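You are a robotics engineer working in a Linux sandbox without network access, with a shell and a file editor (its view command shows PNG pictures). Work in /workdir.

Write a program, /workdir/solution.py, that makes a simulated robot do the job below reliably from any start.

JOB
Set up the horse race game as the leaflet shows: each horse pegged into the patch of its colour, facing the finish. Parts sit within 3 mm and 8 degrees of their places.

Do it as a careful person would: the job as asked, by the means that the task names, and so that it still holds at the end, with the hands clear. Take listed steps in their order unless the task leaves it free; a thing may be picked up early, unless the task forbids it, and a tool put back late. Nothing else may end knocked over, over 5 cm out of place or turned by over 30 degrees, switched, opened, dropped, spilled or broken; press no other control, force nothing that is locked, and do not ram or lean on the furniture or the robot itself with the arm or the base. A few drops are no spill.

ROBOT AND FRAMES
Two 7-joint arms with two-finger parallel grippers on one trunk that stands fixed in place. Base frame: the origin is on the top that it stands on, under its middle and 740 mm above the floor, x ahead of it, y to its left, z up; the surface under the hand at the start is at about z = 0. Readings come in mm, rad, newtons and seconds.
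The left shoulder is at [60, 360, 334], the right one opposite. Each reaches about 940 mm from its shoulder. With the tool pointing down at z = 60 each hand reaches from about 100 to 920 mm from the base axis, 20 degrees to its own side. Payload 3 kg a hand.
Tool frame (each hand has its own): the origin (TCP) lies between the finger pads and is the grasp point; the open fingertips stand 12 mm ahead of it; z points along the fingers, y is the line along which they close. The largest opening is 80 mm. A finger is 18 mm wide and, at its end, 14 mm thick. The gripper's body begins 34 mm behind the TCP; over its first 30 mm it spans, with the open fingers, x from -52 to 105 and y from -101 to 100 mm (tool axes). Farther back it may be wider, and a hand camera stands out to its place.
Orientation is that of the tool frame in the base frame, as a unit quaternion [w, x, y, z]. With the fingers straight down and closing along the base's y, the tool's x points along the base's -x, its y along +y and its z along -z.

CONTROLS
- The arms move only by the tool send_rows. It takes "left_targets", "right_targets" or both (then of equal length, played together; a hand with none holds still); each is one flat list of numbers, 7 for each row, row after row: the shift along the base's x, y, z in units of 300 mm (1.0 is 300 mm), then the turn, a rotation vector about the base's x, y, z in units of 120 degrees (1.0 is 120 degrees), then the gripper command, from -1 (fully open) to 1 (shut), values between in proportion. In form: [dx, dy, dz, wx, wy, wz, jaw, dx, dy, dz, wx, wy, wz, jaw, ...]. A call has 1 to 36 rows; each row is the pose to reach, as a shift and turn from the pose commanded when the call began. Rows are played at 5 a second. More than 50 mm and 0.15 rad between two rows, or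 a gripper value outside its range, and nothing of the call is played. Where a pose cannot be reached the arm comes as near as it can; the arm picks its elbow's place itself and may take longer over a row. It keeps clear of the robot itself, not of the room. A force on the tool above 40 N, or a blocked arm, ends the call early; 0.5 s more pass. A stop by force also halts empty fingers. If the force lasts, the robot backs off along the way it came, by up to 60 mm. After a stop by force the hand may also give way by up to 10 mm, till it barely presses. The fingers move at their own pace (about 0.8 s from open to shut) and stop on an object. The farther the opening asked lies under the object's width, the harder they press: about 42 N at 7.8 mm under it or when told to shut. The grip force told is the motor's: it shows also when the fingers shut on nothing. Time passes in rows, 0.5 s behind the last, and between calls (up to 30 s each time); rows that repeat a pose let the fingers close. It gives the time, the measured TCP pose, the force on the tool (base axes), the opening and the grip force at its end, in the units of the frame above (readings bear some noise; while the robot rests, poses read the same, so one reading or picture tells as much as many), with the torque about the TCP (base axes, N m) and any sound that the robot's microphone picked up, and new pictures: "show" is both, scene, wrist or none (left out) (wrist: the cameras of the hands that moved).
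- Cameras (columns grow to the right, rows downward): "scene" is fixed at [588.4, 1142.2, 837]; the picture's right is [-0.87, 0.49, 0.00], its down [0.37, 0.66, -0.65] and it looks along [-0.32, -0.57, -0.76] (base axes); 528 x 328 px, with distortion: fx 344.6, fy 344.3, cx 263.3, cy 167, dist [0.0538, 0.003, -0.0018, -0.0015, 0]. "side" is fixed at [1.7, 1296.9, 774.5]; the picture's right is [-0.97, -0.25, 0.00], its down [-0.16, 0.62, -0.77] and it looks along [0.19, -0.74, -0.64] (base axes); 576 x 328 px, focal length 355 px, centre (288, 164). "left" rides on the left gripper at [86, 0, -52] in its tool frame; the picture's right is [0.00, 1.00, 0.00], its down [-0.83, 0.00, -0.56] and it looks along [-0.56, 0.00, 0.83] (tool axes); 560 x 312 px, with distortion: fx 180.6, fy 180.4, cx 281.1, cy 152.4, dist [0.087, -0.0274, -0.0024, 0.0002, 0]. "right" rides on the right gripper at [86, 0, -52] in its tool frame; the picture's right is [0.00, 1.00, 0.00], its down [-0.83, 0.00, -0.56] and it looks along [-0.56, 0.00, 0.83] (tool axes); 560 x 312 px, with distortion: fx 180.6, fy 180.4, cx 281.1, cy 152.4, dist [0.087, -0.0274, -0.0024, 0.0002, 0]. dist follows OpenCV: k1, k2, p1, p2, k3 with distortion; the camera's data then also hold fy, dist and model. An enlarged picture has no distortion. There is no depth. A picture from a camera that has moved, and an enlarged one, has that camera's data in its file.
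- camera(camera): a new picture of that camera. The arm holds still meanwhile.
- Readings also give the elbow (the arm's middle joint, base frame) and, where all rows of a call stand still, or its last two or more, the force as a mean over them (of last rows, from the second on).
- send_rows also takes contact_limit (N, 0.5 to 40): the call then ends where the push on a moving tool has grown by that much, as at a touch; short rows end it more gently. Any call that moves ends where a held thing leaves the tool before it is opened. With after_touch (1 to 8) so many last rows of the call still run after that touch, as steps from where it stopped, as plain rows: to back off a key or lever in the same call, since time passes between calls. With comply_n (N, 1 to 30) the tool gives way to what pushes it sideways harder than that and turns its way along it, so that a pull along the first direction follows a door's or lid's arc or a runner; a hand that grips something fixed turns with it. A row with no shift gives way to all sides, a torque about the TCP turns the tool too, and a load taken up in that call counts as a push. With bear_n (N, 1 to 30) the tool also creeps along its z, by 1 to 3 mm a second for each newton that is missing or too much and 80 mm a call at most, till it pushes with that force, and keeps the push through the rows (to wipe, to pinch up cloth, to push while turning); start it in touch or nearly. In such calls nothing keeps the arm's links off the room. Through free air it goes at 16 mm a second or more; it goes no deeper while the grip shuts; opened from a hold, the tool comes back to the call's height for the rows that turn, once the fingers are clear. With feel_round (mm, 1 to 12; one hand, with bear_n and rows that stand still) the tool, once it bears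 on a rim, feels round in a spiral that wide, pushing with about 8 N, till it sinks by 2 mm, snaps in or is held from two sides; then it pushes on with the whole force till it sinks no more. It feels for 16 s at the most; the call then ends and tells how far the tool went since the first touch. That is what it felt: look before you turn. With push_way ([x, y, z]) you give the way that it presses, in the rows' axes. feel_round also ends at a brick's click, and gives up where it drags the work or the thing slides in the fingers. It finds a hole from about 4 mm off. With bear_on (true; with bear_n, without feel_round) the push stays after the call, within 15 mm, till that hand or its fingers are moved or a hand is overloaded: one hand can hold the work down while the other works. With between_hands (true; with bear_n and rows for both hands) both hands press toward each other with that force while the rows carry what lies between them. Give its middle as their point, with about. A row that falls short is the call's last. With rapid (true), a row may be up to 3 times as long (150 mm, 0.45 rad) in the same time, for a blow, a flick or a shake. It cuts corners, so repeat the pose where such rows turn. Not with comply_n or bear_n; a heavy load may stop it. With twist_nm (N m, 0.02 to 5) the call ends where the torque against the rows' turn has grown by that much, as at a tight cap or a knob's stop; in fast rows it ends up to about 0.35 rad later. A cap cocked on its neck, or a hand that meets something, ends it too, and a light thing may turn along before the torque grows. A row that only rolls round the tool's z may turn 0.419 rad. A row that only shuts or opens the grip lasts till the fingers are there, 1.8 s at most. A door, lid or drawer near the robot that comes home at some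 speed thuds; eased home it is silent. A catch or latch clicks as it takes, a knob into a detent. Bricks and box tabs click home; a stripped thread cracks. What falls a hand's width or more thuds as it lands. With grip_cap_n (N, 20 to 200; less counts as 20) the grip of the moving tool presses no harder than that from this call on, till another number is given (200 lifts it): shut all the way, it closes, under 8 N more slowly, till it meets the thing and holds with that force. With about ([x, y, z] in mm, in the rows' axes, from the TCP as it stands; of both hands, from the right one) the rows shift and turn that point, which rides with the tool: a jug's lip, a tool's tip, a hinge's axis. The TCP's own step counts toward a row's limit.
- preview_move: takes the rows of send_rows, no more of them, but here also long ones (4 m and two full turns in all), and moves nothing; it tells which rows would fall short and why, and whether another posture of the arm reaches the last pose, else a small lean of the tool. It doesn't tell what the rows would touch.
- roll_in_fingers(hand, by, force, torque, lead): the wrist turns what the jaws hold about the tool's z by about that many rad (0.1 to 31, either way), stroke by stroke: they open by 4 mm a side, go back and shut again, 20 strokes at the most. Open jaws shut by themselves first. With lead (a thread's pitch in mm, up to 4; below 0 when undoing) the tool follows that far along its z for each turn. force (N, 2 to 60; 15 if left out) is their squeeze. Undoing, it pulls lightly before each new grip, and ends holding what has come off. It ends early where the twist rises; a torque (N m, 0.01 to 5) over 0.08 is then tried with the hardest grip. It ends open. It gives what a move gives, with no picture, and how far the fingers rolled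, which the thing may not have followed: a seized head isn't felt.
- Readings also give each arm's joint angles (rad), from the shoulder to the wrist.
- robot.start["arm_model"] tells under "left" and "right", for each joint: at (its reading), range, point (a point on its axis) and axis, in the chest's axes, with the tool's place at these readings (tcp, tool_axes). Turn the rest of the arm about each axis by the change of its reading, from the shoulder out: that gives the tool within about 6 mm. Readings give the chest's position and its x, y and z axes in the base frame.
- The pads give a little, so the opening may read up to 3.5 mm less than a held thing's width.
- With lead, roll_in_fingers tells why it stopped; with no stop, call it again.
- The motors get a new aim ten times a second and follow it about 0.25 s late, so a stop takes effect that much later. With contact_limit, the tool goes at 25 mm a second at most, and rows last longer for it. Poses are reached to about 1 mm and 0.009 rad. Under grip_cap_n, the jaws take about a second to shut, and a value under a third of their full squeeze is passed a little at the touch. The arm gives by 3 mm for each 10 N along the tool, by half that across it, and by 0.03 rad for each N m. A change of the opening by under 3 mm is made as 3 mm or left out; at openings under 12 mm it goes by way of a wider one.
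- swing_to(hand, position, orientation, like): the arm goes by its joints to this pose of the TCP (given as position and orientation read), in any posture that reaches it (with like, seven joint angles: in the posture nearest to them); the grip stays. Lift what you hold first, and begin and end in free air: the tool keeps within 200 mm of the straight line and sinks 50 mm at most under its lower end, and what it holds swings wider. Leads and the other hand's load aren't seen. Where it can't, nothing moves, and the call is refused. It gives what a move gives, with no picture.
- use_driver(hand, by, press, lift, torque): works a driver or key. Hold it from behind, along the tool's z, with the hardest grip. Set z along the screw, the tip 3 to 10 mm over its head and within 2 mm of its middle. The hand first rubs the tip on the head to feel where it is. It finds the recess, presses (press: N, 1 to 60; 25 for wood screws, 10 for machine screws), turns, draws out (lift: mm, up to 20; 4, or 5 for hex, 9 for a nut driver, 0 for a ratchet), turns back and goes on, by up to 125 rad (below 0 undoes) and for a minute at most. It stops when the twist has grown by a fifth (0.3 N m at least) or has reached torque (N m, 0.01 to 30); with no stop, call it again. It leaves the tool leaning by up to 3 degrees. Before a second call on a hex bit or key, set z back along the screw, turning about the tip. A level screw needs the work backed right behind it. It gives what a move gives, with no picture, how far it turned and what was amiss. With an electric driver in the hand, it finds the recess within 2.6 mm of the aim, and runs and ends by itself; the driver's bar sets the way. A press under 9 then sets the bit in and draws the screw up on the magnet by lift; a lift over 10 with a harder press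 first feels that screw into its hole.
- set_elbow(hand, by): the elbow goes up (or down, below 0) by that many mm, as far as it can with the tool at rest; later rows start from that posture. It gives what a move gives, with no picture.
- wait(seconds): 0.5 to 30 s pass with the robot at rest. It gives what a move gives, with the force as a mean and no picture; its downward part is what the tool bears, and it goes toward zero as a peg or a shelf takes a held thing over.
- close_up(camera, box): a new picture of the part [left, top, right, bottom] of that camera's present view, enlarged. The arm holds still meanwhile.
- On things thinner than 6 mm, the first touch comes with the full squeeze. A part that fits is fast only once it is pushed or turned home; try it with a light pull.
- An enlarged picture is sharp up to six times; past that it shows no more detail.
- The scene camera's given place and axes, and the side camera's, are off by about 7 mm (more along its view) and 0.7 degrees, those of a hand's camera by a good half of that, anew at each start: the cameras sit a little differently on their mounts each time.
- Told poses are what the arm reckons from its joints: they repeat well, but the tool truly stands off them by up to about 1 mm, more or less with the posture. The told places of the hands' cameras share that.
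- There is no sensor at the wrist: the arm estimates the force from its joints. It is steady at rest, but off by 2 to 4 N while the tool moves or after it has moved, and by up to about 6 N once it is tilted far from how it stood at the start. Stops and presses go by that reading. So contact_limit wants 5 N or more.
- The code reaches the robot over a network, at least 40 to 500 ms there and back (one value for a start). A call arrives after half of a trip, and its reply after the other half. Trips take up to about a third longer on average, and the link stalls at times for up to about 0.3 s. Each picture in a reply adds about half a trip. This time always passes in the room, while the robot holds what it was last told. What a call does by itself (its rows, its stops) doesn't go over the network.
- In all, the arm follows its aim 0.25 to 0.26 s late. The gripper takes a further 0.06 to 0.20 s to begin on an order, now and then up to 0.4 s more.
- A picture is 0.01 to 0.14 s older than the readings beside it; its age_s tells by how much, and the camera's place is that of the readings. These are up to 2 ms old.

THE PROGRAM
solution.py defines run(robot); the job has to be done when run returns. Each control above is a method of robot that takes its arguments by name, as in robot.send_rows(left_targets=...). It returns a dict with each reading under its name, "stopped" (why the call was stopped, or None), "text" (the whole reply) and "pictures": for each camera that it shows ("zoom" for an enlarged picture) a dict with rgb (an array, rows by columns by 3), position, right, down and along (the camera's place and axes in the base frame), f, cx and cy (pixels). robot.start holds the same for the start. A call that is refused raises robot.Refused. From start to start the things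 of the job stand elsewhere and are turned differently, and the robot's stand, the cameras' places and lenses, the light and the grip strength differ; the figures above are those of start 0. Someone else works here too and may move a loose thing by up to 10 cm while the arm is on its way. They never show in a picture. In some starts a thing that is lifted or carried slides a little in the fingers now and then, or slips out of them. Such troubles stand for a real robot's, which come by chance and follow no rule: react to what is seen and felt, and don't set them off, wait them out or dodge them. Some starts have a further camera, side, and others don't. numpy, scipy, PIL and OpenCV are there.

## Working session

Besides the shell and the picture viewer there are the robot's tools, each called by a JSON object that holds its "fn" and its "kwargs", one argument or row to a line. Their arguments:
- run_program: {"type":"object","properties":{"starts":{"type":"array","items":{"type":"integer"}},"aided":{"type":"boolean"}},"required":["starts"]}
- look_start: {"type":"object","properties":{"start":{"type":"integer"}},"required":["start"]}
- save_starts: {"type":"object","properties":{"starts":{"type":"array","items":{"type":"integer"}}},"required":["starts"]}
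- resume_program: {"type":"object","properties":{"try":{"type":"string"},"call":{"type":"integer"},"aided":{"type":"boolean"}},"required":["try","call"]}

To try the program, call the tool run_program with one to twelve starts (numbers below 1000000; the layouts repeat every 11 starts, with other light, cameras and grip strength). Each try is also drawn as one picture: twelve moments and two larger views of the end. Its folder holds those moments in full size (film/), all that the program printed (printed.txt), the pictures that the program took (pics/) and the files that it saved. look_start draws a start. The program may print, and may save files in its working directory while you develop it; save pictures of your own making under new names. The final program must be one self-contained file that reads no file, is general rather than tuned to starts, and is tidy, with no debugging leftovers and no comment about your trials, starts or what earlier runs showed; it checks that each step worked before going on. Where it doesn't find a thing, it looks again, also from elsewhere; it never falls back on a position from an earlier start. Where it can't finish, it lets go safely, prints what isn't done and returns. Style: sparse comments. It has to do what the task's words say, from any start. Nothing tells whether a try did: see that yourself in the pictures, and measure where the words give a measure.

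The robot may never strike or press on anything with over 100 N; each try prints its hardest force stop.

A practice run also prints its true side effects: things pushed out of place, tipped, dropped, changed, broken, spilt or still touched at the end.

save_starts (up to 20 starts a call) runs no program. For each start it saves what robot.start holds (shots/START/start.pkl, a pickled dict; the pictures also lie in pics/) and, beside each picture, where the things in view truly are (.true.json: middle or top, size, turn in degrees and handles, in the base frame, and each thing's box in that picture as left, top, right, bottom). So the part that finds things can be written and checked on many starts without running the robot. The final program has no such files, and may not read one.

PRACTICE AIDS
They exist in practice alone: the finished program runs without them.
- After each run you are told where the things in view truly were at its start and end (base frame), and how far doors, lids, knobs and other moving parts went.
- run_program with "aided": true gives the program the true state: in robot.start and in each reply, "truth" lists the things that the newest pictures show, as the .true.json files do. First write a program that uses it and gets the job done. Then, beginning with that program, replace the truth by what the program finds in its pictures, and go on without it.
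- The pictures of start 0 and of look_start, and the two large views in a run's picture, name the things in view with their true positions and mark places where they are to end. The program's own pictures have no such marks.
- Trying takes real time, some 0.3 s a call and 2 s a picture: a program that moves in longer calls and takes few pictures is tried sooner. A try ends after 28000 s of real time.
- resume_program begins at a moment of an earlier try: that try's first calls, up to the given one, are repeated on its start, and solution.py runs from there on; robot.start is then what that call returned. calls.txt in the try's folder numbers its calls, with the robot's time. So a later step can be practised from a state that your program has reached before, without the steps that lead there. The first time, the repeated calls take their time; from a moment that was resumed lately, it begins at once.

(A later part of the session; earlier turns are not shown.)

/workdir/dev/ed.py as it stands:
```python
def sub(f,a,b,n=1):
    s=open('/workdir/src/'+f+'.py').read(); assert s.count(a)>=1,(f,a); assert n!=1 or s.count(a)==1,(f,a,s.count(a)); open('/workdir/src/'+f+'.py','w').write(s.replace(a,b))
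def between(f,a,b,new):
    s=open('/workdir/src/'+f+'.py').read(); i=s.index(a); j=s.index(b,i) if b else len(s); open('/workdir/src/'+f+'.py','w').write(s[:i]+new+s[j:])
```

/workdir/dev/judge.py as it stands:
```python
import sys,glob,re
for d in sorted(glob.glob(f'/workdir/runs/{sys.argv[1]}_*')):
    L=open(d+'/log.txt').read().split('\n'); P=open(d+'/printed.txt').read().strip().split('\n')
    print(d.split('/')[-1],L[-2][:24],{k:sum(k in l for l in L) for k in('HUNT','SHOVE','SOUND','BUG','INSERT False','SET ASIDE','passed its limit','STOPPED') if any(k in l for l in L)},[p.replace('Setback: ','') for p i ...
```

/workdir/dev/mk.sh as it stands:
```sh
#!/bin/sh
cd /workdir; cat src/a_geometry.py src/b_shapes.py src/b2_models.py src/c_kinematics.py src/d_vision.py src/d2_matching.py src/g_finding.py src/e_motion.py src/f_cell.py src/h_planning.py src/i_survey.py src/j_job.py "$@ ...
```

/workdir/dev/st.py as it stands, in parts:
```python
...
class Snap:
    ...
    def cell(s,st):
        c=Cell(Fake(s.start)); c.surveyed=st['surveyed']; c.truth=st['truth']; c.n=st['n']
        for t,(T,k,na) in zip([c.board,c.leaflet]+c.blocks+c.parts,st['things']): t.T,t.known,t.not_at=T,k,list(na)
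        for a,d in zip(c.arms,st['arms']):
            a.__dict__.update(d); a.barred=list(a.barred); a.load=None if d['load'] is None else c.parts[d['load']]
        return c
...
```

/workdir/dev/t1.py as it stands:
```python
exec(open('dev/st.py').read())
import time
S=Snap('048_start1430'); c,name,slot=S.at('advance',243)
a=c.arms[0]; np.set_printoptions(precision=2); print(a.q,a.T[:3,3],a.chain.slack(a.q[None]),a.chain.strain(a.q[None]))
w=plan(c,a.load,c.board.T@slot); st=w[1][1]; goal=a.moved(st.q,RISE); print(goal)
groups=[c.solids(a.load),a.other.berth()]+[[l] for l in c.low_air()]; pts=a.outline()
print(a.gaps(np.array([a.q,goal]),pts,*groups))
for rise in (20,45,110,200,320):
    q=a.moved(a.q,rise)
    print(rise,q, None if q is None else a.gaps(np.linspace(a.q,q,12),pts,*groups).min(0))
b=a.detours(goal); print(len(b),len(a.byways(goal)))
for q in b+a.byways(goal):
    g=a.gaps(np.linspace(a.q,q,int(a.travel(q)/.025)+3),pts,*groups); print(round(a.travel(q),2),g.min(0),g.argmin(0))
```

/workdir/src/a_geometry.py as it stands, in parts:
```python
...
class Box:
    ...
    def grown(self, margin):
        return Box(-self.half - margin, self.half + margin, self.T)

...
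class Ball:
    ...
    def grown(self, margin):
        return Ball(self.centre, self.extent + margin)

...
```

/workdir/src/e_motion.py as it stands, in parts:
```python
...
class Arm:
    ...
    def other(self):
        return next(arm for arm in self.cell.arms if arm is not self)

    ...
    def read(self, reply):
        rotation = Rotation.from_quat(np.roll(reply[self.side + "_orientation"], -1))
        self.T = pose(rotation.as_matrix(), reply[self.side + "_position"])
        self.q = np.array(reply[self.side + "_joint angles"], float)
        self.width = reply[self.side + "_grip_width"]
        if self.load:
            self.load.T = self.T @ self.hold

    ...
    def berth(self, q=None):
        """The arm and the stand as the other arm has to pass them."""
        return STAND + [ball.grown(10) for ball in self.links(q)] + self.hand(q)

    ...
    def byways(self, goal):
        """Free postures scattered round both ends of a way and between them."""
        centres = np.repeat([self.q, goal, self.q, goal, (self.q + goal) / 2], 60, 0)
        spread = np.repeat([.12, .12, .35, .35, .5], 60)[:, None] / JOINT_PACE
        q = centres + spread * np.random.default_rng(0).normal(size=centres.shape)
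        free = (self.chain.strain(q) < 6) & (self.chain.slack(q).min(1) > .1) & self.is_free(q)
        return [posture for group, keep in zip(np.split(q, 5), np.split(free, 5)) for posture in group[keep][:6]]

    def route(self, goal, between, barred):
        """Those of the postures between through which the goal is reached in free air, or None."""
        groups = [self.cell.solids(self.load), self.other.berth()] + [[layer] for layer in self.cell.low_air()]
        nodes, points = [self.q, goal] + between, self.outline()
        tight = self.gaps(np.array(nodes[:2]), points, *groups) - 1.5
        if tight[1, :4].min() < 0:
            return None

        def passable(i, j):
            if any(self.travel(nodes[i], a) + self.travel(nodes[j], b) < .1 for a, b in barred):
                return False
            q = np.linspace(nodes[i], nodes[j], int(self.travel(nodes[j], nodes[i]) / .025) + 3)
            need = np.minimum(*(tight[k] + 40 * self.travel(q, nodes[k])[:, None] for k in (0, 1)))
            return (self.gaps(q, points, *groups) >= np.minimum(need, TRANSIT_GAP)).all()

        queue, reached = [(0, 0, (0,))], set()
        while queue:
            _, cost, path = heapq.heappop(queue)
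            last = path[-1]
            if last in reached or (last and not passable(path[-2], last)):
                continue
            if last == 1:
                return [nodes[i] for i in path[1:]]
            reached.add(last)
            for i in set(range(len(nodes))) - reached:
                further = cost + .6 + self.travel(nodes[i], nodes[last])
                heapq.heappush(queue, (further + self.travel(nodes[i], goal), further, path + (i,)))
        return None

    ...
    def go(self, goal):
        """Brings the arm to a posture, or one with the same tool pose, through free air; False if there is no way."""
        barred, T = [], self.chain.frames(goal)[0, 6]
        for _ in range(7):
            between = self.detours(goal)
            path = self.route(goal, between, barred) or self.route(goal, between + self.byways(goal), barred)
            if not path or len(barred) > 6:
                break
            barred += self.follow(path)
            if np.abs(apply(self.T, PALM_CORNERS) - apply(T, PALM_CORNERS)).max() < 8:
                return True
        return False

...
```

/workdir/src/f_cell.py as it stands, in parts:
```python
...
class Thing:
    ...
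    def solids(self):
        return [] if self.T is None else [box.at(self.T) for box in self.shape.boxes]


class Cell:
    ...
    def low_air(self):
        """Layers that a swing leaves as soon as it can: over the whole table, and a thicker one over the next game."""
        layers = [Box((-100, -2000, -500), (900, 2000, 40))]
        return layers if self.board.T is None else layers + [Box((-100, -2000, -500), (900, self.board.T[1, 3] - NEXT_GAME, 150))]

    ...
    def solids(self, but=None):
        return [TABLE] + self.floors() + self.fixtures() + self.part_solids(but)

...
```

```bash
cd /workdir && python3 - <<'E'
exec(open('dev/ed.py').read())
sub('e_motion','''    def route(self, goal, between, barred):
        """Those of the postures between through which the goal is reached in free air, or None."""
        groups = [self.cell.solids(self.load), self.other.berth()] + [[layer] for layer in self.cell.low_air()]''','''    def route(self, goal, between, barred, dip=0):
        """Those of the postures between through which the goal is reached in free air, or None."""
        groups = [self.cell.solids(self.load), self.other.berth()] + [[layer.grown(-dip)] for layer in self.cell.low_air()]''')
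sub('e_motion','''            path = self.route(goal, between, barred) or self.route(goal, between + self.byways(goal), barred)
''','''            path = self.route(goal, between, barred)
            if not path:
                between += self.byways(goal)
                path = self.route(goal, between, barred) or self.route(goal, between, barred, dip=20)
''')
E
sh dev/mk.sh; grep -n -A4 "def grown" src/*.py; cat >> dev/t1.py <<'E'
t=time.time(); p=a.route(goal,b+a.byways(goal),[],20); print(p,time.time()-t)
E
python3 dev/t1.py | tail -2
```

```text
src/a_geometry.py:89:    def grown(self, margin):
src/a_geometry.py-90-        return Box(-self.half - margin, self.half + margin, self.T)
src/a_geometry.py-91-
src/a_geometry.py-92-    def local(self, X):
src/a_geometry.py-93-        return (X - self.centre) @ self.T[:3, :3]
--
src/a_geometry.py:115:    def grown(self, margin):
src/a_geometry.py-116-        return Ball(self.centre, self.extent + margin)
src/a_geometry.py-117-
src/a_geometry.py-118-    def distance(self, X):
src/a_geometry.py-119-        return np.linalg.norm(X - self.centre, axis=-1) - self.extent
1.59 [ 69.21   3.41  -2.69   7.57  20.2  -60.49] [ 0  5 51  6  0 15]
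[array([-0.31,  0.2 , -0.57,  2.45, -2.71, -0.46,  0.08]), array([-0.45,  0.22, -0.71,  2.57, -2.77, -0.43,  0.05])] 1.1380219459533691
```

```bash
cd /workdir && cp -r src src_bak15 && sh dev/mk.sh dev/wrap.py && python3 -c "import ast;ast.parse(open('solution.py').read())"
```

```text
(no output)
```

{"fn": "run_program", "kwargs": {
  "starts": [1540,1541,1542,1543,1544,1545,1546,1547,1548,1549,1550]
}}

```text
start 1540: the program ran to its end; ended at 1903 s after 729 calls; force stops 0; side effects: none; picture: runs/049_start1540/film.png
truly, at the start (base frame, mm): race track board middle [319.0, 469.0, 11.0], turned -92.0 degrees; red horse middle [503.0, 848.0, 25.0], turned -177.0 degrees; blue horse middle [320.0, 925.0, 25.0], turned -27.0 degrees; yellow horse middle [109.0, 737.0, 25.0], turned 20.0 degrees; purple horse middle [131.0, 869.0, 25.0], turned -136.0 degrees; orange horse middle [459.0, 687.0, 25.0], turned -16.0 degrees; black horse middle [57.0, 604.0, 25.0], turned -25.0 degrees; white fence middle [112.0, 222.0, 5.0], turned 52.0 degrees; white fence middle [79.0, 110.0, 20.0], turned 110.0 degrees; white fence middle [359.0, 203.0, 30.0], turned -90.0 degrees; white fence middle [122.0, 536.0, 20.0], turned 86.0 degrees; striped post middle [459.0, 251.0, 58.0], turned -90.0 degrees; striped post middle [459.0, 203.0, 58.0], turned -90.0 degrees; little gold cup middle [459.0, 155.0, 35.0], turned -90.0 degrees; finish beam middle [349.0, 103.0, 13.0], turned -95.0 degrees; vanilla ring donut middle [399.0, 14.0, 18.0], turned -82.0 degrees
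truly, at the end (base frame, mm): race track board middle [319.0, 469.0, 11.0], turned -92.0 degrees; red horse middle [413.0, 598.0, 37.0], turned -91.0 degrees; blue horse middle [375.0, 535.0, 37.0], turned -92.0 degrees; yellow horse middle [341.0, 600.0, 37.0], turned -92.0 degrees; purple horse middle [303.0, 538.0, 37.0], turned -92.0 degrees; orange horse middle [269.0, 603.0, 37.0], turned -92.0 degrees; black horse middle [231.0, 540.0, 37.0], turned -92.0 degrees; white fence middle [196.0, 448.0, 32.0], turned -92.0 degrees; white fence middle [200.0, 577.0, 32.0], turned 88.0 degrees; white fence middle [441.0, 441.0, 32.0], turned 88.0 degrees; white fence middle [444.0, 569.0, 32.0], turned -92.0 degrees; striped post middle [504.0, 228.0, 8.0], turned -167.0 degrees; striped post middle [437.0, 349.0, 60.0], turned -17.0 degrees; little gold cup middle [332.0, 311.0, 37.0], turned 104.0 degrees; finish beam middle [349.0, 103.0, 13.0], turned -95.0 degrees
Setback: there is no way to bring the post to its place
Setback: there is no way to bring the post to its place
Setback: there is no way to bring the post to its place
Setback: the posts are not up
Setback: the posts are not up
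Setback: the posts are not up
Setback: there is no way to bring the post to its place
Setback: there is no way to bring the post to its place
Setback: there is no way to bring the post to its place
Setback: the posts are not up
Setback: the posts are not up
Setback: the posts are not up
Setback: there is no way to bring the post to its place
Setback: there is no way to bring the post to its place
Setback: there is no way to bring the post to its place
Setback: the posts are not up
Setback: the posts are not up
Setback: the posts are not up
Setback: there is no way to bring the post to its place
Setback: there is no way to bring the post to its place
Setback: there is no way to bring the post to its place
Setback: the posts are not up
Setback: the posts are not up
Setback: the posts are not up
Not set up: post, beam

start 1541: the program ran to its end; ended at 876 s after 503 calls; force stops 0; side effects: none; picture: runs/049_start1541/film.png
truly, at the start (base frame, mm): race track board middle [361.0, 276.0, 11.0], turned -90.0 degrees; red horse middle [353.0, 211.0, 28.0], turned 156.0 degrees; blue horse middle [307.0, 754.0, 25.0], turned -60.0 degrees; yellow horse middle [467.0, 573.0, 25.0], turned 84.0 degrees; purple horse middle [162.0, 492.0, 25.0], turned -148.0 degrees; orange horse middle [464.0, 664.0, 25.0], turned 68.0 degrees; black horse middle [393.0, 682.0, 25.0], turned 173.0 degrees; white fence middle [216.0, -4.0, 30.0], turned -92.0 degrees; white fence middle [261.0, -5.0, 30.0], turned -92.0 degrees; white fence middle [123.0, -16.0, 20.0], turned 61.0 degrees; white fence middle [351.0, -9.0, 30.0], turned -92.0 degrees; striped post middle [408.0, 37.0, 58.0], turned -92.0 degrees; striped post middle [406.0, -11.0,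 58.0], turned -92.0 degrees; little gold cup middle [547.0, 22.0, 25.0], turned 60.0 degrees; finish beam middle [347.0, -110.0, 13.0], turned -87.0 degrees; horse block middle [325.0, 580.0, 10.0], turned -90.0 degrees
truly, at the end (base frame, mm): race track board middle [361.0, 275.0, 11.0], turned -90.0 degrees; red horse middle [451.0, 408.0, 37.0], turned -90.0 degrees; blue horse middle [415.0, 343.0, 37.0], turned -90.0 degrees; yellow horse middle [379.0, 408.0, 37.0], turned -90.0 degrees; purple horse middle [343.0, 343.0, 37.0], turned -90.0 degrees; orange horse middle [307.0, 407.0, 37.0], turned -90.0 degrees; black horse middle [271.0, 343.0, 37.0], turned -90.0 degrees; white fence middle [239.0, 379.0, 32.0], turned 90.0 degrees; white fence middle [483.0, 251.0, 32.0], turned 90.0 degrees; white fence middle [239.0, 251.0, 32.0], turned -90.0 degrees; white fence middle [483.0, 379.0, 32.0], turned -90.0 degrees; striped post middle [484.0, 160.0, 60.0], turned 133.0 degrees; striped post middle [240.0, 159.0, 60.0], turned -91.0 degrees; little gold cup middle [379.0, 117.0, 37.0], turned 120.0 degrees; finish beam middle [362.0, 160.0, 110.0], turned 90.0 degrees
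The game is set up.

start 1542: the program ran to its end; ended at 737 s after 449 calls; force stops 0; side effects: none; picture: runs/049_start1542/film.png
truly, at the start (base frame, mm): race track board middle [335.0, 180.0, 11.0], turned -90.0 degrees; red horse middle [531.0, 466.0, 25.0], turned -77.0 degrees; blue horse middle [477.0, 602.0, 25.0], turned -172.0 degrees; yellow horse middle [100.0, 173.0, 25.0], turned -136.0 degrees; purple horse middle [112.0, 570.0, 25.0], turned 3.0 degrees; orange horse middle [469.0, 404.0, 25.0], turned -43.0 degrees; black horse middle [378.0, 653.0, 25.0], turned -178.0 degrees; white fence middle [217.0, -130.0, 30.0], turned -54.0 degrees; white fence middle [129.0, -130.0, 20.0], turned -99.0 degrees; white fence middle [316.0, -101.0, 30.0], turned -94.0 degrees; white fence middle [361.0, -104.0, 30.0], turned -94.0 degrees; striped post middle [419.0, -60.0, 58.0], turned -94.0 degrees; striped post middle [416.0, -108.0, 58.0], turned -94.0 degrees; little gold cup middle [501.0, -107.0, 12.0], turned 93.0 degrees; finish beam middle [332.0, -210.0, 13.0], turned -92.0 degrees; race game leaflet middle [608.0, 142.0, 133.0], turned -88.0 degrees
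truly, at the end (base frame, mm): race track board middle [335.0, 179.0, 11.0], turned -90.0 degrees; red horse middle [425.0, 311.0, 37.0], turned -90.0 degrees; blue horse middle [389.0, 247.0, 37.0], turned -90.0 degrees; yellow horse middle [353.0, 310.0, 37.0], turned -90.0 degrees; purple horse middle [317.0, 247.0, 37.0], turned -90.0 degrees; orange horse middle [281.0, 310.0, 37.0], turned -90.0 degrees; black horse middle [245.0, 246.0, 37.0], turned -90.0 degrees; white fence middle [213.0, 155.0, 32.0], turned -90.0 degrees; white fence middle [213.0, 283.0, 32.0], turned 90.0 degrees; white fence middle [457.0, 155.0, 32.0], turned -90.0 degrees; white fence middle [457.0, 282.0, 32.0], turned -90.0 degrees; striped post middle [457.0, 63.0, 60.0], turned 176.0 degrees; striped post middle [213.0, 62.0, 60.0], turned 130.0 degrees; little gold cup middle [353.0, 21.0, 37.0], turned 11.0 degrees; finish beam middle [336.0, 63.0, 110.0], turned -90.0 degrees
Setback: the left arm has no way there
The game is set up.

start 1543: the program ran to its end; ended at 723 s after 445 calls; force stops 0; side effects: none; picture: runs/049_start1543/film.png
truly, at the start (base frame, mm): race track board middle [333.0, 37.0, 11.0], turned -86.0 degrees; red horse middle [214.0, 466.0, 25.0], turned -81.0 degrees; blue horse middle [457.0, 278.0, 25.0], turned 90.0 degrees; yellow horse middle [279.0, 502.0, 25.0], turned 74.0 degrees; purple horse middle [58.0, 175.0, 25.0], turned 123.0 degrees; orange horse middle [500.0, 296.0, 25.0], turned -97.0 degrees; black horse middle [438.0, 505.0, 25.0], turned -158.0 degrees; white fence middle [225.0, -248.0, 30.0], turned -90.0 degrees; white fence middle [93.0, -128.0, 20.0], turned 95.0 degrees; white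 fence middle [315.0, -248.0, 30.0], turned -90.0 degrees; white fence middle [111.0, -207.0, 20.0], turned -1.0 degrees; striped post middle [415.0, -200.0, 58.0], turned -90.0 degrees; striped post middle [415.0, -248.0, 58.0], turned -90.0 degrees; little gold cup middle [516.0, -275.0, 25.0], turned 66.0 degrees; finish beam middle [357.0, -355.0, 13.0], turned -85.0 degrees; race game leaflet middle [615.0, 16.0, 133.0], turned -90.0 degrees
truly, at the end (base frame, mm): race track board middle [333.0, 37.0, 11.0], turned -86.0 degrees; red horse middle [413.0, 175.0, 37.0], turned -86.0 degrees; blue horse middle [382.0, 109.0, 37.0], turned -86.0 degrees; yellow horse middle [341.0, 169.0, 37.0], turned -86.0 degrees; purple horse middle [310.0, 104.0, 37.0], turned -85.0 degrees; orange horse middle [270.0, 165.0, 37.0], turned -86.0 degrees; black horse middle [238.0, 98.0, 37.0], turned -86.0 degrees; white fence middle [456.0, 22.0, 32.0], turned -86.0 degrees; white fence middle [204.0, 132.0, 32.0], turned -86.0 degrees; white fence middle [447.0, 149.0, 32.0], turned -86.0 degrees; white fence middle [213.0, 4.0, 32.0], turned -86.0 degrees; striped post middle [463.0, -70.0, 60.0], turned -116.0 degrees; striped post middle [219.0, -88.0, 60.0], turned 124.0 degrees; little gold cup middle [362.0, -120.0, 37.0], turned -126.0 degrees; finish beam middle [341.0, -79.0, 110.0], turned 94.0 degrees
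The game is set up.

start 1544: the program ran to its end; ended at 726 s after 457 calls; force stops 0; side effects: none; picture: runs/049_start1544/film.png
truly, at the start (base frame, mm): race track board middle [310.0, 385.0, 11.0], turned -91.0 degrees; red horse middle [527.0, 663.0, 25.0], turned -47.0 degrees; blue horse middle [157.0, 776.0, 25.0], turned -36.0 degrees; yellow horse middle [250.0, 637.0, 35.0], turned -90.0 degrees; purple horse middle [484.0, 814.0, 25.0], turned -153.0 degrees; orange horse middle [59.0, 637.0, 25.0], turned -143.0 degrees; black horse middle [377.0, 809.0, 25.0], turned 11.0 degrees; white fence middle [225.0, 102.0, 30.0], turned -90.0 degrees; white fence middle [270.0, 102.0, 30.0], turned -90.0 degrees; white fence middle [315.0, 102.0, 30.0], turned -90.0 degrees; white fence middle [549.0, 97.0, 20.0], turned 47.0 degrees; striped post middle [415.0, 150.0, 58.0], turned -90.0 degrees; striped post middle [415.0, 102.0, 58.0], turned -90.0 degrees; little gold cup middle [129.0, 180.0, 25.0], turned 147.0 degrees; finish beam middle [274.0, -6.0, 13.0], turned -89.0 degrees; race game leaflet middle [616.0, 387.0, 133.0], turned -90.0 degrees
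truly, at the end (base frame, mm): race track board middle [308.0, 382.0, 11.0], turned -91.0 degrees; red horse middle [399.0, 513.0, 37.0], turned -91.0 degrees; blue horse middle [363.0, 449.0, 37.0], turned -91.0 degrees; yellow horse middle [328.0, 514.0, 37.0], turned -91.0 degrees; purple horse middle [291.0, 451.0, 37.0], turned -91.0 degrees; orange horse middle [255.0, 515.0, 37.0], turned -91.0 degrees; black horse middle [219.0, 452.0, 37.0], turned -91.0 degrees; white fence middle [187.0, 488.0, 32.0], turned 89.0 degrees; white fence middle [185.0, 360.0, 32.0], turned -91.0 degrees; white fence middle [431.0, 484.0, 32.0], turned -91.0 degrees; white fence middle [429.0, 357.0, 32.0], turned 89.0 degrees; striped post middle [428.0, 265.0, 60.0], turned 148.0 degrees; striped post middle [184.0, 268.0, 60.0], turned -3.0 degrees; little gold cup middle [324.0, 225.0, 37.0], turned 71.0 degrees; finish beam middle [307.0, 267.0, 110.0], turned -91.0 degrees
Setback: the post slipped out
Setback: the beam slipped out
The game is set up.

start 1545: the program ran to its end; ended at 940 s after 511 calls; force stops 0; side effects: none; picture: runs/049_start1545/film.png
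truly, at the start (base frame, mm): race track board middle [343.0, 383.0, 11.0], turned -89.0 degrees; red horse middle [83.0, 662.0, 25.0], turned -25.0 degrees; blue horse middle [512.0, 700.0, 25.0], turned 83.0 degrees; yellow horse middle [460.0, 628.0, 25.0], turned 163.0 degrees; purple horse middle [182.0, 675.0, 6.0], turned 164.0 degrees; orange horse middle [63.0, 496.0, 25.0], turned -127.0 degrees; black horse middle [353.0, 827.0, 25.0], turned -46.0 degrees; white fence middle [216.0, 72.0, 30.0], turned 125.0 degrees; white fence middle [270.0, 102.0, 30.0], turned -90.0 degrees; white fence middle [328.0, 179.0, 20.0], turned -179.0 degrees; white fence middle [360.0, 102.0, 30.0], turned -90.0 degrees; striped post middle [415.0, 150.0, 58.0], turned -90.0 degrees; striped post middle [415.0, 102.0, 58.0], turned -90.0 degrees; little gold cup middle [519.0, 115.0, 25.0], turned -154.0 degrees; finish beam middle [271.0, -6.0, 13.0], turned -89.0 degrees; vanilla ring donut middle [399.0, -86.0, 18.0], turned -82.0 degrees
truly, at the end (base frame, mm): race track board middle [343.0, 383.0, 11.0], turned -88.0 degrees; red horse middle [428.0, 518.0, 37.0], turned -89.0 degrees; blue horse middle [395.0, 452.0, 37.0], turned -88.0 degrees; yellow horse middle [357.0, 516.0, 37.0], turned -88.0 degrees; purple horse middle [323.0, 450.0, 37.0], turned -87.0 degrees; orange horse middle [284.0, 513.0, 37.0], turned -88.0 degrees; black horse middle [251.0, 448.0, 37.0], turned -89.0 degrees; white fence middle [221.0, 355.0, 32.0], turned 92.0 degrees; white fence middle [217.0, 483.0, 32.0], turned 92.0 degrees; white fence middle [462.0, 491.0, 32.0], turned -88.0 degrees; white fence middle [465.0, 363.0, 32.0], turned 92.0 degrees; striped post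 middle [468.0, 270.0, 60.0], turned 44.0 degrees; striped post middle [225.0, 263.0, 60.0], turned -44.0 degrees; little gold cup middle [365.0, 225.0, 37.0], turned -121.0 degrees; finish beam middle [347.0, 267.0, 110.0], turned -88.0 degrees
Setback: the right arm has no way there
Setback: the right arm has no way there
The game is set up.

start 1546: the program ran to its end; ended at 956 s after 540 calls; force stops 0; side effects: none; picture: runs/049_start1546/film.png
truly, at the start (base frame, mm): race track board middle [326.0, 272.0, 11.0], turned -91.0 degrees; red horse middle [330.0, 749.0, 25.0], turned 58.0 degrees; blue horse middle [512.0, 582.0, 25.0], turned 6.0 degrees; yellow horse middle [218.0, 723.0, 25.0], turned 168.0 degrees; purple horse middle [78.0, 539.0, 25.0], turned 92.0 degrees; orange horse middle [170.0, 498.0, 25.0], turned -139.0 degrees; black horse middle [520.0, 641.0, 25.0], turned 111.0 degrees; white fence middle [72.0, 194.0, 20.0], turned -38.0 degrees; white fence middle [117.0, 28.0, 20.0], turned 41.0 degrees; white fence middle [322.0, -10.0, 30.0], turned -88.0 degrees; white fence middle [367.0, -8.0, 30.0], turned -88.0 degrees; striped post middle [420.0, 42.0, 58.0], turned -88.0 degrees; striped post middle [422.0, -6.0, 58.0], turned -88.0 degrees; little gold cup middle [72.0, -72.0, 25.0], turned -29.0 degrees; finish beam middle [466.0, -113.0, 13.0], turned 91.0 degrees; race game leaflet middle [586.0, 331.0, 133.0], turned -90.0 degrees
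truly, at the end (base frame, mm): race track board middle [326.0, 273.0, 11.0], turned -91.0 degrees; red horse middle [418.0, 403.0, 37.0], turned -91.0 degrees; blue horse middle [381.0, 339.0, 37.0], turned -91.0 degrees; yellow horse middle [347.0, 404.0, 37.0], turned -91.0 degrees; purple horse middle [309.0, 341.0, 37.0], turned -91.0 degrees; orange horse middle [275.0, 406.0, 37.0], turned -91.0 degrees; black horse middle [237.0, 343.0, 37.0], turned -92.0 degrees; white fence middle [206.0, 379.0, 32.0], turned 89.0 degrees; white fence middle [203.0, 252.0, 32.0], turned -92.0 degrees; white fence middle [447.0, 245.0, 32.0], turned -91.0 degrees; white fence middle [450.0, 373.0, 32.0], turned -92.0 degrees; striped post middle [444.0, 153.0, 60.0], turned 17.0 degrees; striped post middle [201.0, 160.0, 60.0], turned -102.0 degrees; little gold cup middle [340.0, 114.0, 37.0], turned 29.0 degrees; finish beam middle [323.0, 157.0, 110.0], turned -91.0 degrees
Setback: the yellow horse slipped out
The game is set up.

start 1547: the program ran to its end; ended at 1328 s after 765 calls; force stops 1, the hardest at 44 N; side effects: none; picture: runs/049_start1547/film.png
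truly, at the start (base frame, mm): race track board middle [335.0, 380.0, 11.0], turned -90.0 degrees; red horse middle [480.0, 681.0, 25.0], turned -138.0 degrees; blue horse middle [124.0, 643.0, 25.0], turned 101.0 degrees; yellow horse middle [471.0, 625.0, 25.0], turned -10.0 degrees; purple horse middle [135.0, 491.0, 25.0], turned -30.0 degrees; orange horse middle [400.0, 637.0, 35.0], turned -90.0 degrees; black horse middle [178.0, 647.0, 6.0], turned 148.0 degrees; white fence middle [240.0, 117.0, 30.0], turned -96.0 degrees; white fence middle [285.0, 112.0, 30.0], turned -96.0 degrees; white fence middle [111.0, 142.0, 20.0], turned 42.0 degrees; white fence middle [375.0, 103.0, 30.0], turned -96.0 degrees; striped post middle [434.0, 146.0, 58.0], turned -96.0 degrees; striped post middle [430.0, 98.0, 58.0], turned -96.0 degrees; little gold cup middle [516.0, 105.0, 25.0], turned 85.0 degrees; finish beam middle [335.0, -4.0, 13.0], turned -90.0 degrees; horse block middle [325.0, 680.0, 10.0], turned -90.0 degrees
truly, at the end (base frame, mm): race track board middle [337.0, 379.0, 11.0], turned -91.0 degrees; red horse middle [428.0, 510.0, 37.0], turned -90.0 degrees; blue horse middle [392.0, 446.0, 37.0], turned -91.0 degrees; yellow horse middle [356.0, 511.0, 37.0], turned -90.0 degrees; purple horse middle [320.0, 448.0, 37.0], turned -91.0 degrees; orange horse middle [285.0, 512.0, 37.0], turned -90.0 degrees; black horse middle [248.0, 448.0, 37.0], turned -90.0 degrees; white fence middle [215.0, 356.0, 32.0], turned -91.0 degrees; white fence middle [459.0, 354.0, 32.0], turned 90.0 degrees; white fence middle [216.0, 484.0, 32.0], turned -91.0 degrees; white fence middle [460.0, 482.0, 32.0], turned -91.0 degrees; striped post middle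 [458.0, 262.0, 60.0], turned -54.0 degrees; striped post middle [214.0, 264.0, 60.0], turned -48.0 degrees; little gold cup middle [354.0, 221.0, 37.0], turned 10.0 degrees; finish beam middle [336.0, 263.0, 110.0], turned 90.0 degrees
Setback: the post was not found
Setback: the posts are not up
Setback: the posts are not up
Setback: the posts are not up
The game is set up.

start 1548: the program ran to its end; ended at 714 s after 399 calls; force stops 0; side effects: none; picture: runs/049_start1548/film.png
truly, at the start (base frame, mm): race track board middle [341.0, -512.0, 11.0], turned -92.0 degrees; red horse middle [325.0, -263.0, 35.0], turned -90.0 degrees; blue horse middle [475.0, -77.0, 25.0], turned -66.0 degrees; yellow horse middle [137.0, -238.0, 25.0], turned 24.0 degrees; purple horse middle [138.0, -473.0, 25.0], turned -153.0 degrees; orange horse middle [206.0, -82.0, 25.0], turned -10.0 degrees; black horse middle [544.0, -174.0, 25.0], turned -173.0 degrees; white fence middle [225.0, -798.0, 30.0], turned -90.0 degrees; white fence middle [270.0, -798.0, 30.0], turned -90.0 degrees; white fence middle [116.0, -595.0, 20.0], turned -84.0 degrees; white fence middle [130.0, -774.0, 20.0], turned 31.0 degrees; striped post middle [415.0, -750.0, 58.0], turned -90.0 degrees; striped post middle [415.0, -798.0, 58.0], turned -90.0 degrees; little gold cup middle [469.0, -748.0, 25.0], turned -119.0 degrees; finish beam middle [375.0, -908.0, 13.0], turned -89.0 degrees; fence block middle [325.0, -798.0, 10.0], turned -90.0 degrees
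truly, at the end (base frame, mm): race track board middle [341.0, -511.0, 11.0], turned -91.0 degrees; red horse middle [434.0, -381.0, 37.0], turned -91.0 degrees; blue horse middle [397.0, -444.0, 37.0], turned -91.0 degrees; yellow horse middle [362.0, -379.0, 37.0], turned -91.0 degrees; purple horse middle [325.0, -443.0, 37.0], turned -91.0 degrees; orange horse middle [290.0, -378.0, 37.0], turned -91.0 degrees; black horse middle [252.0, -442.0, 37.0], turned -91.0 degrees; white fence middle [221.0, -404.0, 32.0], turned -92.0 degrees; white fence middle [463.0, -538.0, 32.0], turned -91.0 degrees; white fence middle [465.0, -409.0, 32.0], turned -91.0 degrees; white fence middle [219.0, -532.0, 32.0], turned 89.0 degrees; striped post middle [461.0, -629.0, 60.0], turned 119.0 degrees; striped post middle [217.0, -625.0, 60.0], turned 90.0 degrees; little gold cup middle [357.0, -670.0, 37.0], turned 134.0 degrees; finish beam middle [338.0, -627.0, 110.0], turned -91.0 degrees
The game is set up.

start 1549: the simulator could not run this start; take another

start 1550: the program ran to its end; ended at 877 s after 460 calls; force stops 0; side effects: none; picture: runs/049_start1550/film.png
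truly, at the start (base frame, mm): race track board middle [318.0, -27.0, 11.0], turned -90.0 degrees; red horse middle [83.0, 177.0, 25.0], turned 109.0 degrees; blue horse middle [475.0, 347.0, 25.0], turned -62.0 degrees; yellow horse middle [135.0, 166.0, 25.0], turned 102.0 degrees; purple horse middle [299.0, 317.0, 35.0], turned -90.0 degrees; orange horse middle [374.0, 231.0, 35.0], turned -90.0 degrees; black horse middle [302.0, 410.0, 25.0], turned 33.0 degrees; white fence middle [225.0, -298.0, 30.0], turned -90.0 degrees; white fence middle [80.0, -191.0, 20.0], turned 100.0 degrees; white fence middle [315.0, -298.0, 30.0], turned -90.0 degrees; white fence middle [577.0, -256.0, 20.0], turned -125.0 degrees; striped post middle [415.0, -250.0, 58.0], turned -90.0 degrees; striped post middle [415.0, -298.0, 58.0], turned -90.0 degrees; little gold cup middle [492.0, -331.0, 11.0], turned 77.0 degrees; finish beam middle [273.0, -408.0, 13.0], turned -94.0 degrees; race game leaflet middle [605.0, 28.0, 133.0], turned -92.0 degrees
truly, at the end (base frame, mm): race track board middle [318.0, -27.0, 11.0], turned -90.0 degrees; red horse middle [409.0, 104.0, 37.0], turned -90.0 degrees; blue horse middle [373.0, 41.0, 37.0], turned -90.0 degrees; yellow horse middle [337.0, 105.0, 37.0], turned -90.0 degrees; purple horse middle [301.0, 41.0, 37.0], turned -91.0 degrees; orange horse middle [265.0, 105.0, 37.0], turned -91.0 degrees; black horse middle [229.0, 42.0, 37.0], turned -90.0 degrees; white fence middle [196.0, -50.0, 32.0], turned 89.0 degrees; white fence middle [197.0, 78.0, 32.0], turned 90.0 degrees; white fence middle [439.0, -52.0, 32.0], turned 90.0 degrees; white fence middle [441.0, 76.0, 32.0], turned -90.0 degrees; striped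 post middle [439.0, -144.0, 60.0], turned -14.0 degrees; striped post middle [195.0, -142.0, 60.0], turned -105.0 degrees; little gold cup middle [335.0, -185.0, 37.0], turned -91.0 degrees; finish beam middle [318.0, -143.0, 110.0], turned -90.0 degrees; chocolate ring donut middle [241.0, -644.0, 18.0], turned 169.0 degrees
The game is set up.
```

```bash
cd /workdir && python3 dev/judge.py 049 2>&1 | cut -c1-240; sed -n '/=== *post/,$p' runs/049_start1540/log.txt | grep -v -E "=== " | head -90 | cut -c1-210
```

```text
049_start1540  729 1902.6 1276 end {'HUNT': 23, 'SHOVE': 8} ['there is no way to bring the post to its place', 'there is no way to bring the post to its place', 'there is no way to bring the post to its place', 'the posts are not up', 'the 
049_start1541  503  876.4  229 end {'HUNT': 1} ['The game is set up.']
049_start1542  449  736.5  199 end {} ['the left arm has no way there', 'The game is set up.']
049_start1543  445  723.1  178 end {} ['The game is set up.']
049_start1544  457  726.3  204 end {'HUNT': 2} ['the post slipped out', 'the beam slipped out', 'The game is set up.']
049_start1545  511  940.2  290 end {'HUNT': 1, 'INSERT False': 3} ['the right arm has no way there', 'the right arm has no way there', 'The game is set up.']
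049_start1546  540  956.0  233 end {'HUNT': 1, 'STOPPED': 1} ['the yellow horse slipped out', 'The game is set up.']
049_start1547  765 1327.5  715 end {'HUNT': 7, 'SHOVE': 2, 'passed its limit': 1} ['the post was not found', 'the posts are not up', 'the posts are not up', 'the posts are not up', 'The game is set up.']
049_start1548  399  714.2  171 end {} ['The game is set up.']
049_start1549  419  949.5 4572   pick {'HUNT': 22, 'SHOVE': 8} ['the left arm has no way there', 'the left arm has no way there', 'the right arm has no way there', 'the right arm has no way there', 'the right arm has no way there', 'the rig
049_start1550  460  876.9  215 end {'HUNT': 2, 'INSERT False': 2} ['The game is set up.']
 390  810.0  202  plan post [459.7 250.2  58. ] 0.5 [r c0.2 tilt15 roll-0 at[ 0.  0. 57.] w14+14] [r c0.3 tilt15 roll0 at[ 0.  0. 57.] w14+7]
 390  810.0  202   pick
 394  822.7  202     fit inspect post 0.70 [-1.   1.3 -0.6  0.1 -0.   0. ] yaw -0.0 tilt 0.1 
 394  822.7  202     fit inspect post 0.73 [-1.5  0.8 -0.   0.  -0.  -0. ] yaw -0.0 tilt 0.0 
 394  822.7  209  plan post [458.5 202.8  58. ] 0.9 [r c0.7 tilt15 roll0 at[ 0.  0. 57.] w14+14] [r c0.3 tilt15 roll0 at[ 0.  0. 57.] w14+7]
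 394  822.7  209   pick
 398  835.3  209     fit inspect post 0.72 [ 0.6  0.3 -0.6  0.  -0.1 -0. ] yaw -0.0 tilt 0.1 
 400  841.0  209    closed True 14.0 14
 402  842.6  209     gauge 0.78 0.79 0.79 0.79 0.79 0.79 0.79 0.79 n8 0.79  [-1.5 -0.2  0. ] [ 0.1  0.  -0. ] tilt 0.2 
 402  842.6  209  plan post [460.5 202.2 117. ] 0.3 [r c0.3 tilt15 roll0 at[-1.  0. 57.] w15+7]
 402  842.6  209   place
 405  846.6  210     gauge 0.70 0.72 0.73 0.73 0.73 0.72 0.73 0.72 n8 0.73  [-1.5 -0.1  0.1] [ 0.1  0.  -0. ] tilt 0.1 
 405  846.6  210     fit aim board 0.74 [-0.2 -0.1  0.2  0.   0.   0.1] yaw -91.9 tilt 0.0 
 407  850.8  210     gauge 0.72 0.74 0.74 0.74 0.74 0.73 0.74 0.73 n8 0.74  [-1.2  0.  -0. ] [ 0.   0.2 -0. ] tilt 0.3 
 407  850.8  210     fit aim board 0.77 [-0.1 -0.1  0.1  0.   0.   0. ] yaw -91.9 tilt 0.0 
 408  854.2  210    rows r 7 [437.5 349.4  78. ] F [-0.9  0.2  0.2] w 14.0  the force on the tool changed by as much as was a
 409  854.2  210     gauge 0.74 0.74 n2 0.74  [-1.7  0.   0. ] [ 0.  -0.1 -0. ] tilt 0.2 
 409  854.2  210    INSERT True -0.8 [-0.1  1.3 -0.8]
 412  858.2  210     seat post True True 0.71 0.53 
 412  858.2  219  plan post [460. 202.  58.] 2.8 [r c0.5 tilt30 roll-0 at[-2.  0. 71.] w14+14] [r c1.7 tilt30 roll0 at[-2.  0. 71.] w14+7]
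 412  858.2  219   pick
 416  871.2  219     fit inspect post 0.14 [2.8 1.4 0.  0.  0.  0. ] yaw 0.0 tilt 0.0 
 416  871.2  219 HUNT post
 421  878.0  220 tour [array([330.4, 390.1, 380. ])]
 429  888.4  220 tour [array([522. , 263.9, 379.8]), array([521.6, -59.6, 379.4])]
 429  888.4  221     seat post False False 0.00 0.00 
 429  888.4  224    search post [(0.43, 476, 311, 8), (0.39, 473, 320, 8), (0.39, 475, 311, 8), (0.39, 472, 320, 8), (0.28, 436, 331, 70)]
 429  888.4  255    tumbled post [(0.94, 479, 290, 18, 111), (0.93, 479, 290, 18, 111), (0.93, 479, 290, 18, 111), (0.93, 479, 290, 18, 111)]
 429  888.4  255 stock; missing [] True
 429  888.4  255  found post [478.9 289.7  18.1] tilt 111 0 
 429  888.4  281  plan post [478.9 289.7  18.1] NO WAY
 429  888.4  281 MAKE ROOM post [478.9 289.7  18.1]
 429  888.4  287   hindrance []
 429  888.4  310 SHOVE post [478.9 289.7  18.1] left tilt 0 [467. 308.  37.] [ 33.9 -51.9   0. ]
 436  933.3  310     fit inspect post 0.65 [ 0.5 -0.1 -0.1 -0.  -0.  -0.6] yaw 175.9 tilt 110.9 
 439  942.0  310    rows l 4 [471.1 302.2  37.5] F [-1.1  0.2  2.2] w 0.0  the force on the tool changed by as much as was a
 441  944.5  310   shoved to [482.5 283.6  18.1] 
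 441  944.5  310 HUNT post
 448  953.3  311 tour [array([401.4, 123.7, 382.6]), array([401.4, 242.8, 382.2])]
 453  961.7  311 tour [array([401.8, 442.7, 382.3]), array([400.5, 323.7, 382. ])]
 453  961.7  312     seat post False False 0.00 0.00 
 453  961.7  314    search post [(0.6, 483, 295, 8), (0.48, 480, 308, 8), (0.31, 486, 297, 8), (0.3, 470, 313, 30), (0.24, 477, 315, 48)]
 453  961.7  343    tumbled post [(0.85, 483, 286, 19, 112), (0.85, 483, 286, 19, 112), (0.85, 483, 286, 19, 113), (0.85, 483, 286, 19, 112)]
 453  961.7  343 stock; missing [] True
 453  961.7  343  found post [482.6 285.8  19.1] tilt 112 0 
 453  961.7  369  plan post [482.6 285.8  19.1] NO WAY
 453  961.7  369 MAKE ROOM post [482.6 285.8  19.1]
 453  961.7  376   hindrance []
 453  961.7  398 SHOVE post [482.6 285.8  19.1] left tilt 0 [469.5 312.9  37. ] [  58.  -120.8    0. ]
 457  995.5  399     fit inspect post 0.66 [ 0.8 -0.1 -0.3 -0.  -0.  -0.2] yaw -131.5 tilt 112.4 
 460 1003.8  399    rows l 7 [479.4 293.7  39.1] F [-0.9  1.9  3.6] w 0.0  the force on the tool changed by as much as was a
 462 1007.1  399   shoved to [492.4 267.1  19.1] 
 462 1007.1  399 HUNT post
 469 1015.7  399 tour [array([401.8, 106.9, 382.1]), array([401.6, 226.2, 381.8])]
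 474 1021.8  400 tour [array([402.1, 425.9, 382.7]), array([400.9, 326.7, 382.8])]
 474 1021.8  400     seat post False False 0.00 0.00 
 474 1021.8  402    search post [(0.61, 489, 279, 8), (0.55, 486, 288, 8), (0.3, 330, -28, 8), (0.25, 500, 259, 8), (0.25, 334, -24, 8)]
 474 1021.8  426    tumbled post [(0.83, 486, 280, 20, 112), (0.82, 486, 280, 20, 112), (0.82, 486, 280, 20, 112), (0.82, 486, 280, 20, 114)]
 474 1021.8  426 stock; missing [] True
 474 1021.8  426  found post [485.9 280.1  19.9] tilt 112 1 
 474 1021.8  451  plan post [485.9 280.1  19.9] NO WAY
 474 1021.8  451 MAKE ROOM post [485.9 280.1  19.9]
 474 1021.8  458   hindrance []
 474 1021.8  477 SHOVE post [485.9 280.1  19.9] left tilt 0 [473.3 309.5  37. ] [ 37.  -86.4   0. ]
 478 1056.3  478     fit inspect post 0.66 [ 0.7 -0.3 -0.5 -0.  -0.  -0.6] yaw -116.7 tilt 111.9 
 478 1056.3  478     fit inspect post 0.60 [ 0.5  0.5  0.4  0.1  0.  -2.3] yaw -32.3 tilt 116.4 
 481 1064.4  478    rows l 5 [479.1 296.3  37.6] F [-0.8  1.   1.9] w 0.0  the force on the tool changed by as much as was a
 483 1067.0  478   shoved to [492.1 266.6  19.9] 
 483 1067.0  478 HUNT post
 490 1075.7  478 tour [array([401.2, 107.1, 382.6]), array([401.1, 225.8, 382.3])]
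 495 1082.4  479 tour [array([402.1, 425.4, 382.8]), array([401.2, 326.3, 382.5])]
 495 1082.4  479     seat post False False 0.00 0.00 
 495 1082.4  481    search post [(0.59, 491, 275, 8), (0.54, 489, 284, 8), (0.48, 490, 279, 8), (0.44, 494, 262, 8), (0.24, 497, 241, 8)]
 495 1082.4  506    tumbled post [(0.83, 488, 276, 20, 113), (0.83, 488, 276, 20, 114), (0.83, 488, 276, 20, 114), (0.82, 488, 276, 20, 114)]
 495 1082.4  506 stock; missing [] True
 495 1082.4  506  found post [488.3 275.8  20. ] tilt 113 1 
 495 1082.4  531  plan post [488.3 275.8  20. ] NO WAY
 495 1082.4  531 MAKE ROOM post [488.3 275.8  20. ]
 495 1082.4  538   hindrance []
 495 1082.4  559 SHOVE post [488.3 275.8  20. ] left tilt 0 [479.7 306.7  37. ] [  36.1 -129.     0. ]
 499 1116.1  559     fit inspect post 0.67 [ 0.2 -0.1 -0.2 -0.  -0.  -0.6] yaw -29.1 tilt 113.4 
 499 1116.1  559     fit inspect post 0.57 [-0.   0.6  0.6  0.1  0.  -2.5] yaw 109.5 tilt 118.1 
 502 1124.3  559    rows l 7 [484.  293.1  37.5] F [-0.7  0.6  2.2] w 0.0  the force on the tool changed by as much as was a
 504 1126.9  559   shoved to [492.6 262.2  20. ] 
 504 1126.9  559 HUNT post
 511 1135.5  559 tour [array([401. , 102.5, 382.2]), array([401.6, 222.3, 381.8])]
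 514 1138.0  560 tour [array([401. , 421.8, 382.2])]
 514 1138.0  560     seat post False False 0.00 0.00 
 514 1138.0  562    search post [(0.93, 496, 274, 8), (0.93, 496, 274, 8), (0.72, 493, 284, 8), (0.5, 498, 262, 8), (0.44, 499, 253, 8)]
 514 1138.0  562 stock; missing [] True
```

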